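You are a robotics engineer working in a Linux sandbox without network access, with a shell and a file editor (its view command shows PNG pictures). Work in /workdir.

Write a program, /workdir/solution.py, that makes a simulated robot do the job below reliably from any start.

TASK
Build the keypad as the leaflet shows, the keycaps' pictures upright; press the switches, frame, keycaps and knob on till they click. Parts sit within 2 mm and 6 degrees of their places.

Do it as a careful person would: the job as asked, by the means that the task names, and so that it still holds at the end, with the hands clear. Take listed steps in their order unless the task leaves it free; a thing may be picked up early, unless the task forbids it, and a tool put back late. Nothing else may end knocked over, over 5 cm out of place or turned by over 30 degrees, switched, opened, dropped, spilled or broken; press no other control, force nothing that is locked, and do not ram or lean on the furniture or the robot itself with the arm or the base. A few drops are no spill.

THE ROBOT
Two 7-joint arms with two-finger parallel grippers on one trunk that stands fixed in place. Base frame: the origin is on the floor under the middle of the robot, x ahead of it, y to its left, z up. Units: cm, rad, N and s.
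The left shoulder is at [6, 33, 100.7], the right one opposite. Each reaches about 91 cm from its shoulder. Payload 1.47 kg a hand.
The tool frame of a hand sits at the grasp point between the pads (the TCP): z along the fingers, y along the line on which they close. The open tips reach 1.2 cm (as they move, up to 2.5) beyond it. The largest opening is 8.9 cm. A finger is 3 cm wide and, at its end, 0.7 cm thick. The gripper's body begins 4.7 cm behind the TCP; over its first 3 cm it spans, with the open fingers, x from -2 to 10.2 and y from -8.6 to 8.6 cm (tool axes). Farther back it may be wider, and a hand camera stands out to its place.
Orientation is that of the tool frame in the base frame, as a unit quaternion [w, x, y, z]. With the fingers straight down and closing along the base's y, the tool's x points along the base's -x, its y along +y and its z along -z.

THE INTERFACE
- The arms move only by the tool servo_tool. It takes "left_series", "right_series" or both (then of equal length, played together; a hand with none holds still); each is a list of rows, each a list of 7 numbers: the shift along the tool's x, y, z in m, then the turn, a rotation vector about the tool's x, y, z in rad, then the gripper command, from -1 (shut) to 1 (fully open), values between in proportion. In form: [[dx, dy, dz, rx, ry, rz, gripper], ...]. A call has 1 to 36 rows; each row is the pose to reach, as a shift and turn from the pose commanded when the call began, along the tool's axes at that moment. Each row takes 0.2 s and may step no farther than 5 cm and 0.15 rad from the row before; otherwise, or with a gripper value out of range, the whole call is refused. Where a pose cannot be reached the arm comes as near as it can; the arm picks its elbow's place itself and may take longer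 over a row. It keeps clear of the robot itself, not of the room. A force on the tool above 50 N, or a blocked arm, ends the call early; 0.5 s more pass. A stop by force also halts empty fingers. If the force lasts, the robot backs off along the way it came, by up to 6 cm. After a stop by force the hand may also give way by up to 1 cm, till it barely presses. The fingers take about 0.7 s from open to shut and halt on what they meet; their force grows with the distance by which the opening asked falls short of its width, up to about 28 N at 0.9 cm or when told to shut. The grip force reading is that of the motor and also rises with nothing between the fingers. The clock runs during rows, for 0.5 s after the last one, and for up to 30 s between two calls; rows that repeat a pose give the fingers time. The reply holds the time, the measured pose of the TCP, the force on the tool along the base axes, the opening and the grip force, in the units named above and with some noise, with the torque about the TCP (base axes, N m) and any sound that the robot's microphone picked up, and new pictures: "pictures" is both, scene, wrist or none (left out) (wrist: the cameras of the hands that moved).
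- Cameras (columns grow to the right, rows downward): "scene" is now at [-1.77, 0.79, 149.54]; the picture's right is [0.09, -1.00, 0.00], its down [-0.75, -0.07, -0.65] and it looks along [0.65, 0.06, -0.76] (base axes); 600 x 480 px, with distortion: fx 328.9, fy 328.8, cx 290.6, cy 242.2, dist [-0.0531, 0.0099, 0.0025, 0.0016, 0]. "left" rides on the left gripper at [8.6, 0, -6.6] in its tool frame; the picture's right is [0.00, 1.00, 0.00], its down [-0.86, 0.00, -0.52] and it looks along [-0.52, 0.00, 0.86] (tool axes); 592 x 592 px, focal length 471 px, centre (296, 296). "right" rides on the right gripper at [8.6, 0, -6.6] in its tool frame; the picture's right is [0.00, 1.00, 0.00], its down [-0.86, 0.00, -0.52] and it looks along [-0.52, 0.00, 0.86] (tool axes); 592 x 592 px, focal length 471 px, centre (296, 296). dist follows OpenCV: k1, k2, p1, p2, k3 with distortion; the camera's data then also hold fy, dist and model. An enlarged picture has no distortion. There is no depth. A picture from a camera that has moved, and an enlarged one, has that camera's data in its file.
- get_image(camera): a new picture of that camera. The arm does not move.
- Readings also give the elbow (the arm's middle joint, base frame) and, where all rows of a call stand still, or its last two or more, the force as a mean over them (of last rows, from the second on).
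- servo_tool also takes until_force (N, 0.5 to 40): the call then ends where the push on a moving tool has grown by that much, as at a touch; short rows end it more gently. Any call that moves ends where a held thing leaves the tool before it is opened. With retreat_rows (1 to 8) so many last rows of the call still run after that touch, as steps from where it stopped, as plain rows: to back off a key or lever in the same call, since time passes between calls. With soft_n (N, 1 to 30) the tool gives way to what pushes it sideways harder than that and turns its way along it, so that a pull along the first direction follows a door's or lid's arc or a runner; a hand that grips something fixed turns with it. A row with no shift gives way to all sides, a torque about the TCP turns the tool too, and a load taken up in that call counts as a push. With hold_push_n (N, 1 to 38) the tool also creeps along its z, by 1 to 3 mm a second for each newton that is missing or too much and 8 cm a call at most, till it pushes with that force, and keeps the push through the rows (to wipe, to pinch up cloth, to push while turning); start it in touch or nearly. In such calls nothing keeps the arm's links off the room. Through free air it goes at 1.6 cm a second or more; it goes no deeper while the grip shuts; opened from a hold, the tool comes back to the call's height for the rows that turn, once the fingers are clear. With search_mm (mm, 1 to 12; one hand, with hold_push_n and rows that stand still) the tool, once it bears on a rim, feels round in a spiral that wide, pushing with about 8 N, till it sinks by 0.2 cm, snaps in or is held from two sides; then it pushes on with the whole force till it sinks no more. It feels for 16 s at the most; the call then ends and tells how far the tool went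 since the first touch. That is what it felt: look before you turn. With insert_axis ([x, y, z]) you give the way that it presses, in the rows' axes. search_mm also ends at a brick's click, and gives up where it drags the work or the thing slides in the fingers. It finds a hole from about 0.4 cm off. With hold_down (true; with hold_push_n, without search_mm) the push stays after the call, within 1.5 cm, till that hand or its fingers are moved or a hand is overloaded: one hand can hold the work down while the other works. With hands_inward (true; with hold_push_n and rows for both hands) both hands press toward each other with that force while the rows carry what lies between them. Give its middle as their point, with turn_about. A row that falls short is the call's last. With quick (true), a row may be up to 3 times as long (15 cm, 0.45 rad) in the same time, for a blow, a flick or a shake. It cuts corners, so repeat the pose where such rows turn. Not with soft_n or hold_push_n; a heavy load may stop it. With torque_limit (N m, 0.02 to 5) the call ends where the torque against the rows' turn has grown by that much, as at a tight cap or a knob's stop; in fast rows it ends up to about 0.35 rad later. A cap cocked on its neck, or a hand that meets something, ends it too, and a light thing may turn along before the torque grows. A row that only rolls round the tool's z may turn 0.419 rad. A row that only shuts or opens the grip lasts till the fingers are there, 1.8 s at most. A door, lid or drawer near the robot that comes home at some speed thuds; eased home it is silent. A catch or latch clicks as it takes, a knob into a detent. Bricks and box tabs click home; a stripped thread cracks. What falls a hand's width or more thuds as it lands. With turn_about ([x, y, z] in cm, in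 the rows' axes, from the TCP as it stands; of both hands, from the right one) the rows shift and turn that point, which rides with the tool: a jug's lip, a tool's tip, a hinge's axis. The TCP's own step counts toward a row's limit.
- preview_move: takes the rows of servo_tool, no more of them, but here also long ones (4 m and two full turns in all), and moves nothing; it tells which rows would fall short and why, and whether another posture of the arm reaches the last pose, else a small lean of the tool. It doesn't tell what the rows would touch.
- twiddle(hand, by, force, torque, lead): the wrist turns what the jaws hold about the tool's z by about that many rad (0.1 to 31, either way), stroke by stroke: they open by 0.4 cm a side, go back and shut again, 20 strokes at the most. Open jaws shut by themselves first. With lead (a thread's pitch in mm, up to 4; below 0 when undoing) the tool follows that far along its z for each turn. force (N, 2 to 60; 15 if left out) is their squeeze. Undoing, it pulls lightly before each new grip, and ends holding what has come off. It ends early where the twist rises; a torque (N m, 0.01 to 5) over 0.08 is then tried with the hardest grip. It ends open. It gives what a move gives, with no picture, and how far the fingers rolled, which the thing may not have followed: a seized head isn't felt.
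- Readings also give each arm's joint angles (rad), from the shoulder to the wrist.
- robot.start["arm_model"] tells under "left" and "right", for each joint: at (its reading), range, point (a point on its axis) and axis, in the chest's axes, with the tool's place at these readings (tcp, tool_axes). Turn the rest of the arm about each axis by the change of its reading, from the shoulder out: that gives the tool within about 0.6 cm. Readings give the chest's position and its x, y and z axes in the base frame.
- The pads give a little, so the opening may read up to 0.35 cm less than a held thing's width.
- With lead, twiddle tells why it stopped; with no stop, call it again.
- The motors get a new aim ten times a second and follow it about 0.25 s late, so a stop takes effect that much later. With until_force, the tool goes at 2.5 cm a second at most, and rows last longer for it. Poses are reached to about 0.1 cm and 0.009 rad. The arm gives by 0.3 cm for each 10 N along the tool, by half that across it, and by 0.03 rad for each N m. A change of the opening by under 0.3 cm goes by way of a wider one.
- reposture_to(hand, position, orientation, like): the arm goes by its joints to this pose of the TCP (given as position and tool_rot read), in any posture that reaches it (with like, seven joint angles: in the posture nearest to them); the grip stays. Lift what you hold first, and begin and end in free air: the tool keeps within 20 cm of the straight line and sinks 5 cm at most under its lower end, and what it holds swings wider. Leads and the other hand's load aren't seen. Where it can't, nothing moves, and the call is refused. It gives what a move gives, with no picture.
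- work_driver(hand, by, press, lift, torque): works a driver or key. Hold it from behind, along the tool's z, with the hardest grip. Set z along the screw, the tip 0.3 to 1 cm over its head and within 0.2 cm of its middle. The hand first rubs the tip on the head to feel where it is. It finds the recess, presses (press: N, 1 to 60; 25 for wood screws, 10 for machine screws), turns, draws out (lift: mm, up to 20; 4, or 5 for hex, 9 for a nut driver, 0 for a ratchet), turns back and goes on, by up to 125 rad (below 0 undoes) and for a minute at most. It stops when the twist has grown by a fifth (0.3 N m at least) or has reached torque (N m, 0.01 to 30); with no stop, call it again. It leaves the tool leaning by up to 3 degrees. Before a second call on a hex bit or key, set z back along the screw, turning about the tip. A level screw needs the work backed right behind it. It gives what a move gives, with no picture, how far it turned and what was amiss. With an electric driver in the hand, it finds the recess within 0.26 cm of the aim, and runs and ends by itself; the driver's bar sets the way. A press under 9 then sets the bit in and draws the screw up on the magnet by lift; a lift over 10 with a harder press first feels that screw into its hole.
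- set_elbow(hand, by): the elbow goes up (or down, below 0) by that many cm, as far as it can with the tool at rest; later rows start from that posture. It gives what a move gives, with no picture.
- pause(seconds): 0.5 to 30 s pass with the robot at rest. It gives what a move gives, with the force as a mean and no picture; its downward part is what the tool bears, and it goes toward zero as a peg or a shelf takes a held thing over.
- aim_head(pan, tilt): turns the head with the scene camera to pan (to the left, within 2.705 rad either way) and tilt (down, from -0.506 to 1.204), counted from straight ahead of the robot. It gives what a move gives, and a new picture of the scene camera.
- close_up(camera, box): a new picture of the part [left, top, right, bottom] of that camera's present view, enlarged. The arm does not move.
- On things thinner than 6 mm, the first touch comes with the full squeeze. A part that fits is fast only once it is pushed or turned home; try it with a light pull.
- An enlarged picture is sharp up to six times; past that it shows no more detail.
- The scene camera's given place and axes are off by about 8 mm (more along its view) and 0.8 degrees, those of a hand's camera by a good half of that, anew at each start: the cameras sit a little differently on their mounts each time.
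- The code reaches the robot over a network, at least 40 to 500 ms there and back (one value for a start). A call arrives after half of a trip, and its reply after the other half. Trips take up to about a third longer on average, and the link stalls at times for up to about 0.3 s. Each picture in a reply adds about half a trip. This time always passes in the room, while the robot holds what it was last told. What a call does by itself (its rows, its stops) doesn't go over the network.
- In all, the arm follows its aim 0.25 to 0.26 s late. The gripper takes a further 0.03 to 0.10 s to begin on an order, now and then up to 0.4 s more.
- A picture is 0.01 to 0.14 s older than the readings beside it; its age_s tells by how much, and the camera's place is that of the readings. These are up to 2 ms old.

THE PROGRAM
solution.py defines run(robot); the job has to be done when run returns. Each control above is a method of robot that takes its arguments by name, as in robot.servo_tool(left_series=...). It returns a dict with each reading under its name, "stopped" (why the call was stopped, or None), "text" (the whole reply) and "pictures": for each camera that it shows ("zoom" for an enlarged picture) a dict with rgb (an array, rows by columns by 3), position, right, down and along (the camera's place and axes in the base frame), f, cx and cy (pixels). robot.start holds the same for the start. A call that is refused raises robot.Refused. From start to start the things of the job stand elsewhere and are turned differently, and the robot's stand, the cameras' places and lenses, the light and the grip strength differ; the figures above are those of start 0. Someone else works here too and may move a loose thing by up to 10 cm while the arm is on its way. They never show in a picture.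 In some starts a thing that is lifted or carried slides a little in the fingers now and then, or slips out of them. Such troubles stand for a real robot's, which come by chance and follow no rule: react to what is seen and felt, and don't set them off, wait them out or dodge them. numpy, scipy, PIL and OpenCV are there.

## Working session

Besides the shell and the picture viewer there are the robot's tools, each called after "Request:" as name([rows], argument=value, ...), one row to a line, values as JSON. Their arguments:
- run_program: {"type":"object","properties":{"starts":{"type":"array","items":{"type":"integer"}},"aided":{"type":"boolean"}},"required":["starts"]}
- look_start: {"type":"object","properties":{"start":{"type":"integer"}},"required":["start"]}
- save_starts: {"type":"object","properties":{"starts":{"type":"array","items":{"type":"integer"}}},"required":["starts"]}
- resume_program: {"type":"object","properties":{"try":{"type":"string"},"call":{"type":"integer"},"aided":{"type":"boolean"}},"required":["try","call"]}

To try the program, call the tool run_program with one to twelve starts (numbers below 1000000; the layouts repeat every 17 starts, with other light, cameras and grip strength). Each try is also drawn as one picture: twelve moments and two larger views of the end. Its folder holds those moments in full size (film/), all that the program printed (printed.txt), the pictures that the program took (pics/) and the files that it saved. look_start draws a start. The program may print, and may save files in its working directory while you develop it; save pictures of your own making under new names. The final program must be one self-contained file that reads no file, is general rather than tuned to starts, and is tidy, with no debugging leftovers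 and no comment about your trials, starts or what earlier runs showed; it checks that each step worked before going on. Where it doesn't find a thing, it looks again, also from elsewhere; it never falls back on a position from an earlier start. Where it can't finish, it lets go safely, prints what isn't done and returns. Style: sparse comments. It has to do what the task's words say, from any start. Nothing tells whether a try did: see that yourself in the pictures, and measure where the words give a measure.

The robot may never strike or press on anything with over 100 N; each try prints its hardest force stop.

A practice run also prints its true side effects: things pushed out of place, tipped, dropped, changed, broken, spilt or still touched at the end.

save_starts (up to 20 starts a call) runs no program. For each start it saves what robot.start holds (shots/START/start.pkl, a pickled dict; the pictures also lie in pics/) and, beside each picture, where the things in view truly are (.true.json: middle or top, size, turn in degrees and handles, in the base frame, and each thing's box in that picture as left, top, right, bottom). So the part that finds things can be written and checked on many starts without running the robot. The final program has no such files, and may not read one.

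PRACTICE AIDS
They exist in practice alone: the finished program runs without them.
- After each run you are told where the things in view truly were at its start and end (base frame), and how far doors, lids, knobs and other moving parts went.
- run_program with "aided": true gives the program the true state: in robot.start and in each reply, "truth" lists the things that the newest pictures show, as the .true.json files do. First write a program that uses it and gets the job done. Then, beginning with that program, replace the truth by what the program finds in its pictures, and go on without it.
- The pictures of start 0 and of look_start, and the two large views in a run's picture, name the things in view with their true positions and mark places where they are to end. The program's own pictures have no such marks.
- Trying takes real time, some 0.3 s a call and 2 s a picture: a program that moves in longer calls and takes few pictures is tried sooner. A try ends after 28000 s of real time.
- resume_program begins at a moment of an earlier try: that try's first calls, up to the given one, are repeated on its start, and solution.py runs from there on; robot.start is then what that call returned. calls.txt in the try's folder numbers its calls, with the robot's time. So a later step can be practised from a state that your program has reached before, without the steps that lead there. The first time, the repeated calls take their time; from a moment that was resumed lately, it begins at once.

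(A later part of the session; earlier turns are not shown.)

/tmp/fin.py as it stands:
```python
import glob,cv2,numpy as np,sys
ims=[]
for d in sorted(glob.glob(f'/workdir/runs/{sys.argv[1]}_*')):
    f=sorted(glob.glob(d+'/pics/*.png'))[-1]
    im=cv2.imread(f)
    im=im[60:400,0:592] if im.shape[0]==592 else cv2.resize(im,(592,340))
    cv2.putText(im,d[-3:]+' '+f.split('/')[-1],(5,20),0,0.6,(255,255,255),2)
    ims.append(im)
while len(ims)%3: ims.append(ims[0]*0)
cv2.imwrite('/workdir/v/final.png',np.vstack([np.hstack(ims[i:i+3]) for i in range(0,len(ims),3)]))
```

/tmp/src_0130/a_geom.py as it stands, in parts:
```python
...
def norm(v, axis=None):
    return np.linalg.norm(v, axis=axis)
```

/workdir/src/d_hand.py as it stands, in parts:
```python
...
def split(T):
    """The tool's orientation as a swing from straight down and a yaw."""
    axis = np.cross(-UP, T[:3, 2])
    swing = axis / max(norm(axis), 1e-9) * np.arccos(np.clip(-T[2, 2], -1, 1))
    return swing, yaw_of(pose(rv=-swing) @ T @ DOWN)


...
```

```bash
cd /workdir && md5sum solution.py runs/042_start654/solution.py && python3 /tmp/fin.py 042 && for d in runs/042_*; do echo "${d##*start}: left-tool $(grep -c 'left the tool' $d/printed.txt) slid $(grep -c 'slid' $d/printed.txt) other: $(grep -v -E 'left the tool|slid|is built' $d/printed.txt | tr '\n' ';')"; done
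```

```text
1acd875b008e6bd2f91ead5354131db5  solution.py
1acd875b008e6bd2f91ead5354131db5  runs/042_start654/solution.py
647: left-tool 0 slid 0 other: 
648: left-tool 0 slid 0 other: the chat cannot be set down there;
650: left-tool 2 slid 0 other: the switch is not where it was;
651: left-tool 4 slid 1 other: the switch has moved;
652: left-tool 0 slid 0 other: 
654: left-tool 0 slid 1 other: the switch is not where it was;
655: left-tool 3 slid 0 other: 
657: left-tool 0 slid 0 other: 
658: left-tool 0 slid 0 other: the right hand did not arrive (None);the switch has moved;
659: left-tool 0 slid 0 other: the switch is not gripped as it should be;
661: left-tool 0 slid 0 other: 
662: left-tool 0 slid 0 other: 
```

View /workdir/v/final.png

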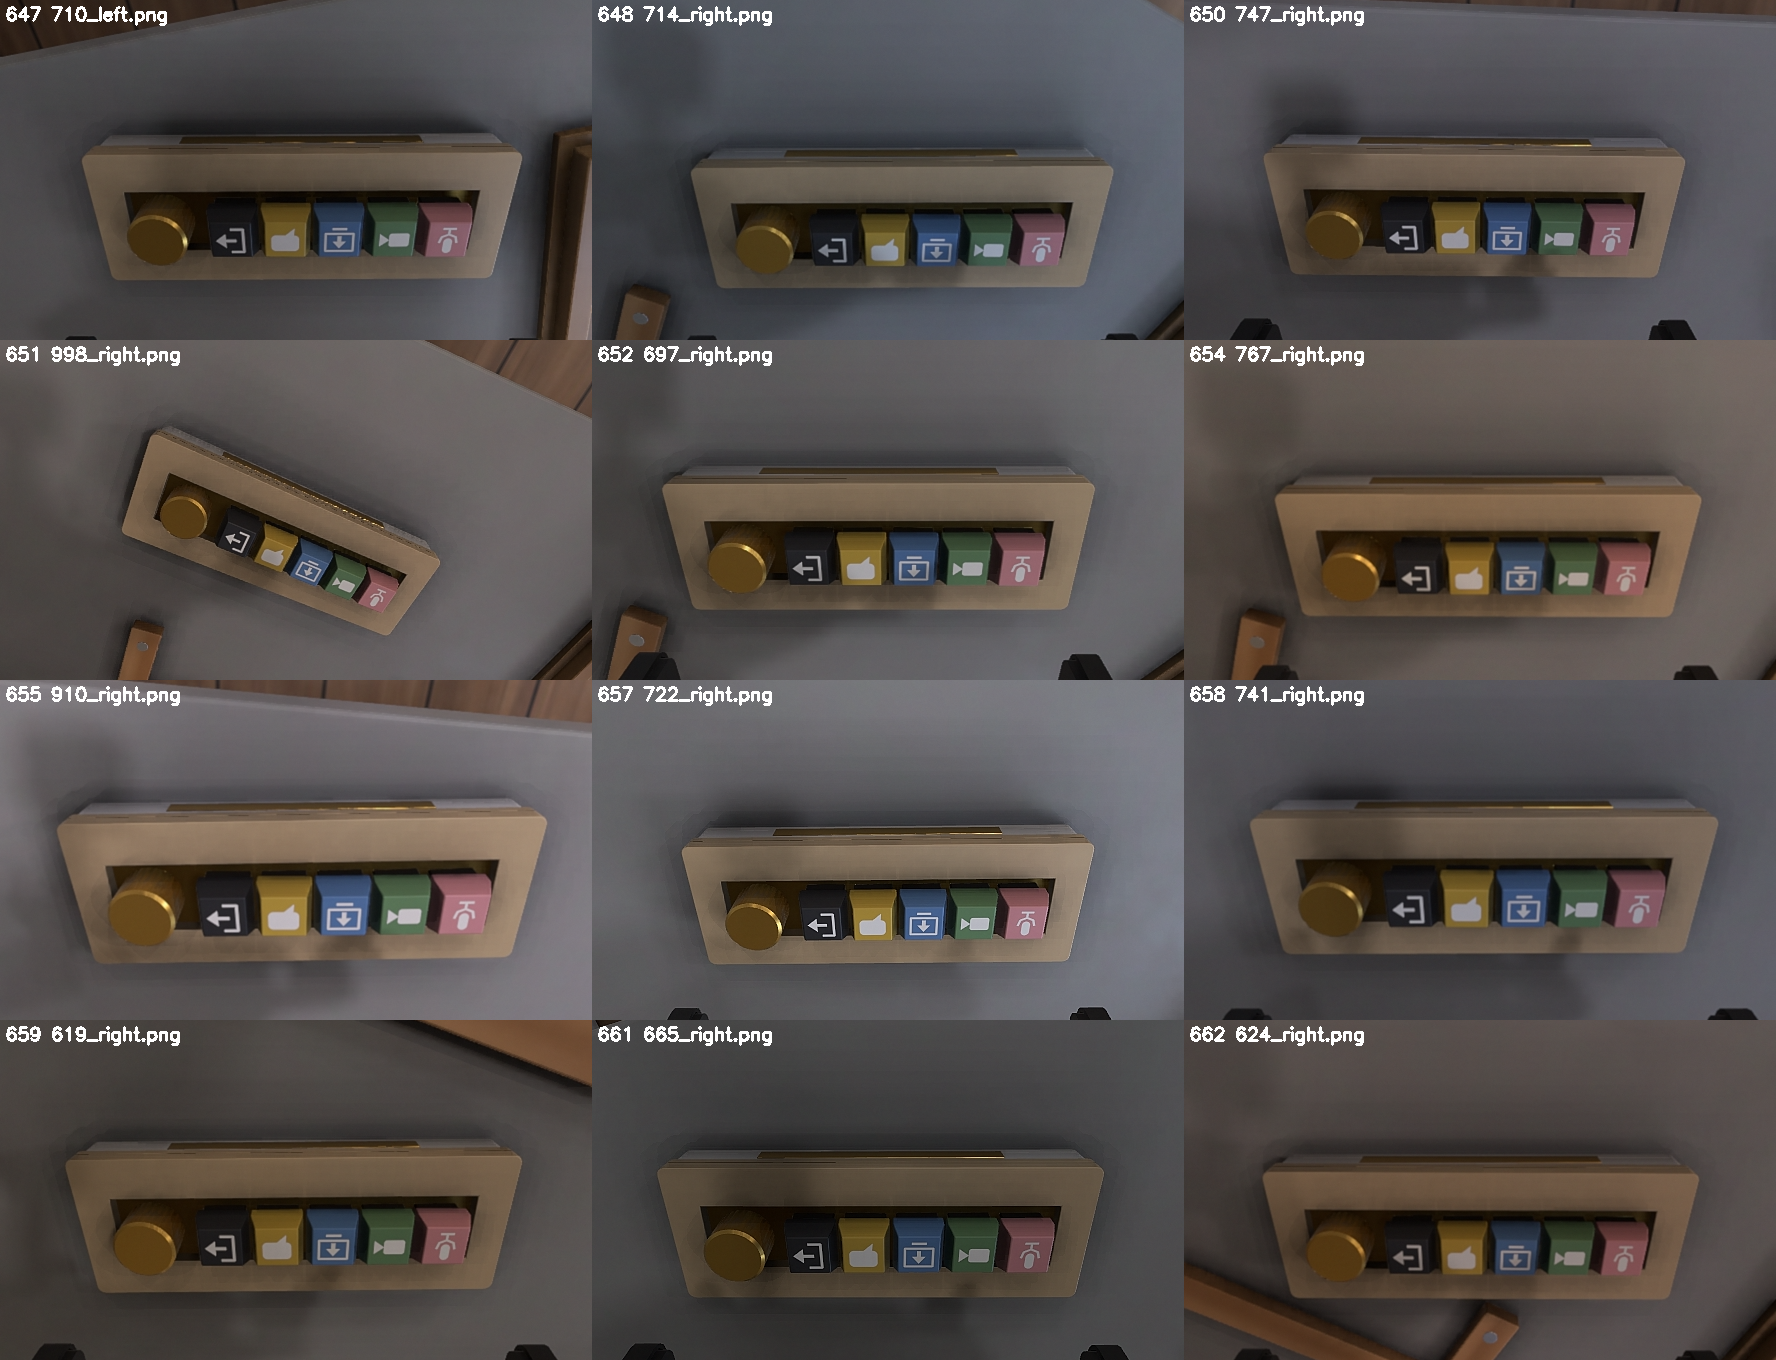

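```bash
cd /workdir && cat > /tmp/m.py <<'E'
import numpy as np
K=[-5.10+1.905*k for k in range(5)]
D={
647:dict(case=(55.0,2.5,-100),flat=[(55.0,2.4,-100),(55.0,2.5,-100),(55.0,2.5,-100)],knob=(54.2,-2.6),caps=[(55.9,7.5,-100),(55.6,5.7,-99),(55.3,3.8,-100),(54.9,1.9,-101),(54.6,0,-100)],sw=[(55.3,3.8,81),(55.6,5.7,-101),(54.6,0,80),(55.9,7.5,-101),(54.9,1.9,170)]),
648:dict(case=(58.7,4.2,-65),flat=[(58.7,4.2,-65),(58.8,4.2,-65),(58.7,4.2,-65)],knob=(60.9,-.4),caps=[(56.6,8.8,-65),(57.4,7.1,-65),(58.2,5.4,-65),(59,3.6,-65),(59.8,1.9,-65)],sw=[(58.2,5.4,115),(59.8,1.9,25),(56.6,8.8,116),(59,3.6,-157),(57.4,7.1,-64)]),
650:dict(case=(55.1,-5.7,-89),flat=[(55.2,-5.7,-88),(55.2,-5.7,-89),(55.1,-5.7,-88)],knob=(55.3,-10.8),caps=[(55.1,-.6,-89),(55.1,-2.5,-89),(55.2,-4.4,-89),(55.2,-6.3,-88),(55.3,-8.2,-88)],sw=[(55.1,-2.5,-87),(55.2,-6.3,91),(55.1,-.6,2),(55.3,-8.2,-179),(55.2,-4.4,93)]),
651:dict(case=(58.8,.8,-94),flat=[(58.9,.9,-94),(58.8,.8,-94),(58.8,.8,-94)],knob=(58.5,-4.2),caps=[(59.2,5.9,-94),(59.1,4,-94),(58.9,2.1,-94),(58.8,.2,-93),(58.7,-1.7,-94)],sw=[(58.7,-1.7,85)]),
652:dict(case=(59.2,3.3,-65),flat=[(59.2,3.4,-64),(59.2,3.4,-65),(59.2,3.3,-64)],knob=(61.4,-1.2),caps=[(57,8,-65),(57.8,6.3,-64),(58.6,4.5,-65),(59.4,2.8,-64),(60.3,1.1,-65)],sw=[(57,8,114),(57.8,6.3,-155),(59.4,2.8,115),(60.3,1.1,-156),(58.6,4.5,-156)]),
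654:dict(case=(60.1,3.5,-68),flat=[(60.1,3.6,-68),(60.1,3.5,-68),(60.1,3.5,-68)],knob=(62,-1.1),caps=[(58.2,8.2,-69),(58.9,6.4,-68),(59.6,4.7,-68),(61.1,1.1,-69)],sw=[(61,1.1,-70),(60.3,2.9,112),(58.9,6.4,111),(58.2,8.2,20),(59.6,4.7,22)]),
655:dict(case=(53.6,-3.1,-85),flat=[(53.7,-3.1,-84),(53.7,-3,-85),(53.6,-3.1,-84)],knob=(54.2,-8.1),caps=[(53.2,2,-85),(53.4,.1,-84),(53.6,-1.8,-85),(53.7,-3.6,-86),(53.9,-5.5,-85)],sw=[(53.7,-3.7,-85),(53.4,.1,-172),(53.9,-5.5,-86),(53.2,2,-172),(53.6,-1.8,-84)]),
657:dict(case=(56.9,3.1,-93),flat=[(57,3.1,-93),(56.9,3.1,-93),(56.9,3.1,-93)],knob=(56.7,-1.9),caps=[(57.2,8.2,-94),(57.1,6.3,-94),(57,4.4,-94),(56.9,2.5,-93),(56.8,.6,-93)],sw=[(56.9,2.5,-2),(56.8,.6,176),(57.2,8.2,88),(57.1,6.3,-93),(57,4.4,88)]),
658:dict(case=(56.1,2.3,-97),flat=[(56.1,2.3,-97)]*3,knob=(55.5,-2.7),caps=[(56.8,7.4,-97),(56.5,5.5,-97),(56.3,3.6,-97),(56,1.7,-98),(55.8,-.2,-97)],sw=[(55.8,-.2,-98),(56.3,3.6,-97),(56.8,7.4,82),(56.5,5.5,-9),(56,1.7,-9)]),
659:dict(case=(62,-54.1,-117),flat=[(62.1,-54.1,-117),(62.1,-54.1,-116),(62.1,-54.1,-117),(62,-54.1,-116)],knob=(59.8,-58.6),caps=[(64.4,-49.5,-117),(63.5,-51.2,-117),(62.7,-52.9,-117),(61.8,-54.6,-116),(60.9,-56.3,-117)],sw=[(61.8,-54.6,63),(62.7,-52.9,-27),(60.9,-56.3,-26),(63.5,-51.2,-116),(64.4,-49.5,-117)]),
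661:dict(case=(57.1,-1.6,-105),flat=[(57.1,-1.6,-105),(57.1,-1.5,-105),(57.1,-1.6,-105)],knob=(55.8,-6.4),caps=[(58.4,3.4,-105),(57.9,1.6,-105),(57.4,-.3,-105),(57,-2.1,-105),(56.5,-3.9,-105)],sw=[(57,-2.1,-16),(56.5,-4,75)]),
662:dict(case=(55.4,-35.2,-105),flat=[(55.4,-35.2,-105),(55.3,-35.3,-105),(55.4,-35.3,-105),(55.4,-35.2,-105)],knob=(54.1,-40.2),caps=[(56.7,-30.3,-105),(56.2,-32.2,-106),(55.7,-34,-105),(55.2,-35.9,-105),(54.7,-37.7,-105)],sw=[(54.7,-37.7,-102)])}
w=lambda a,p:abs((a+p/2)%p-p/2)
for s,d in D.items():
    c=np.array(d['case'][:2]); y=d['case'][2]; u=np.array([np.cos(np.radians(y)),np.sin(np.radians(y))])
    e=lambda p,xs:min(np.linalg.norm(np.array(p[:2])-c-x*u) for x in xs)
    pos=[e(p,[0]) for p in d['flat']]+[e(d['knob'],[5.04])]+[e(p,K) for p in d['caps']+d['sw']]
    ang=[w(p[2]-y,360) for p in d['flat']+d['caps']]+[w(p[2]-y,90) for p in d['sw']]
    print(s,'worst %.1f mm, %d deg'%(10*max(pos),max(ang)))
E
python3 /tmp/m.py; python3 - <<'E'
import glob,cv2,numpy as np,os
fs=sorted(glob.glob('/workdir/runs/042_start651/pics/*.png'),key=lambda f:int(os.path.basename(f).split('_')[0]))
print([os.path.basename(f)[:-4] for f in fs[-26:]])
sel=fs[-12:]; ims=[]
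for f in sel:
    im=cv2.resize(cv2.imread(f),(420,420)); cv2.putText(im,os.path.basename(f),(5,20),0,0.6,(255,255,255),2); ims.append(im)
cv2.imwrite('/workdir/v/a.png',np.vstack([np.hstack(ims[i:i+4]) for i in range(0,12,4)]))
E
tail -26 runs/042_start651/calls.txt | tr '\n' ';'
```

```text
647 worst 1.6 mm, 1 deg
648 worst 1.0 mm, 2 deg
650 worst 1.6 mm, 2 deg
651 worst 1.4 mm, 1 deg
652 worst 1.2 mm, 1 deg
654 worst 1.0 mm, 2 deg
655 worst 1.6 mm, 3 deg
657 worst 1.0 mm, 1 deg
658 worst 0.9 mm, 2 deg
659 worst 1.3 mm, 1 deg
661 worst 1.4 mm, 1 deg
662 worst 1.4 mm, 3 deg
['888_zoom', '896_right', '897_zoom', '923_zoom', '941_zoom', '949_left', '950_zoom', '969_zoom', '984_right', '987_right', '989_right', '991_right', '993_right', '995_zoom', '998_right', '1001_right', '1003_right', '1005_right', '1007_right', '1030_zoom', '1035_zoom', '1039_zoom', '1043_zoom', '1051_right', '1052_zoom', '1060_right']
977 2221.8 s servo_tool;978 2222.3 s close_up;979 2224.3 s servo_tool;980 2227.1 s servo_tool;981 2228.7 s servo_tool;982 2230.8 s servo_tool;983 2233.0 s servo_tool;984 2235.6 s servo_tool;985 2237.1 s servo_tool;986 2237.6 s get_image;987 2238.3 s close_up;988 2240.8 s servo_tool;989 2245.7 s servo_tool;990 2247.6 s servo_tool;991 2249.3 s servo_tool;992 2251.5 s servo_tool;993 2253.0 s servo_tool;994 2257.0 s servo_tool;995 2257.4 s get_image;996 2262.7 s servo_tool;997 2264.4 s servo_tool;998 2266.6 s servo_tool;999 2268.4 s servo_tool;1000 2270.0 s reposture_to;1001 2271.6 s reposture_to;1002 2273.3 s reposture_to;
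```

View /workdir/v/a.png

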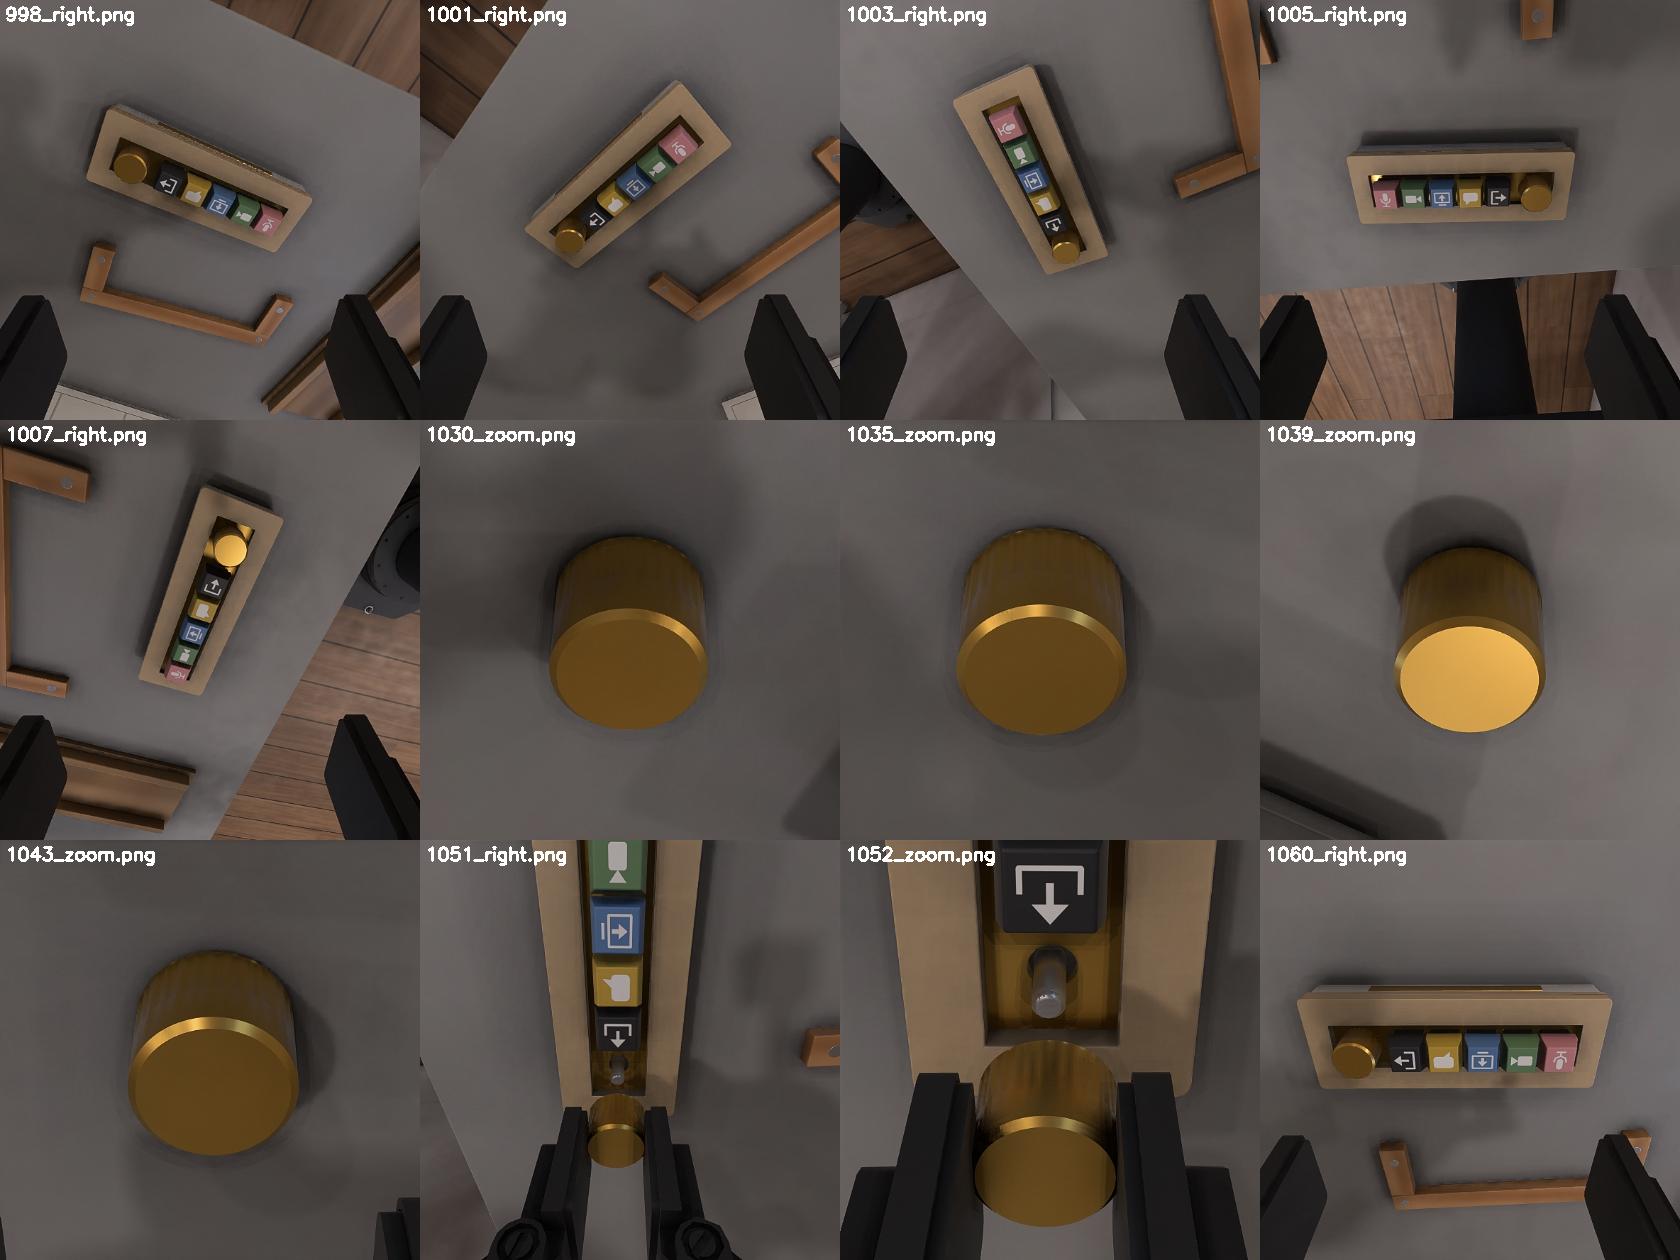

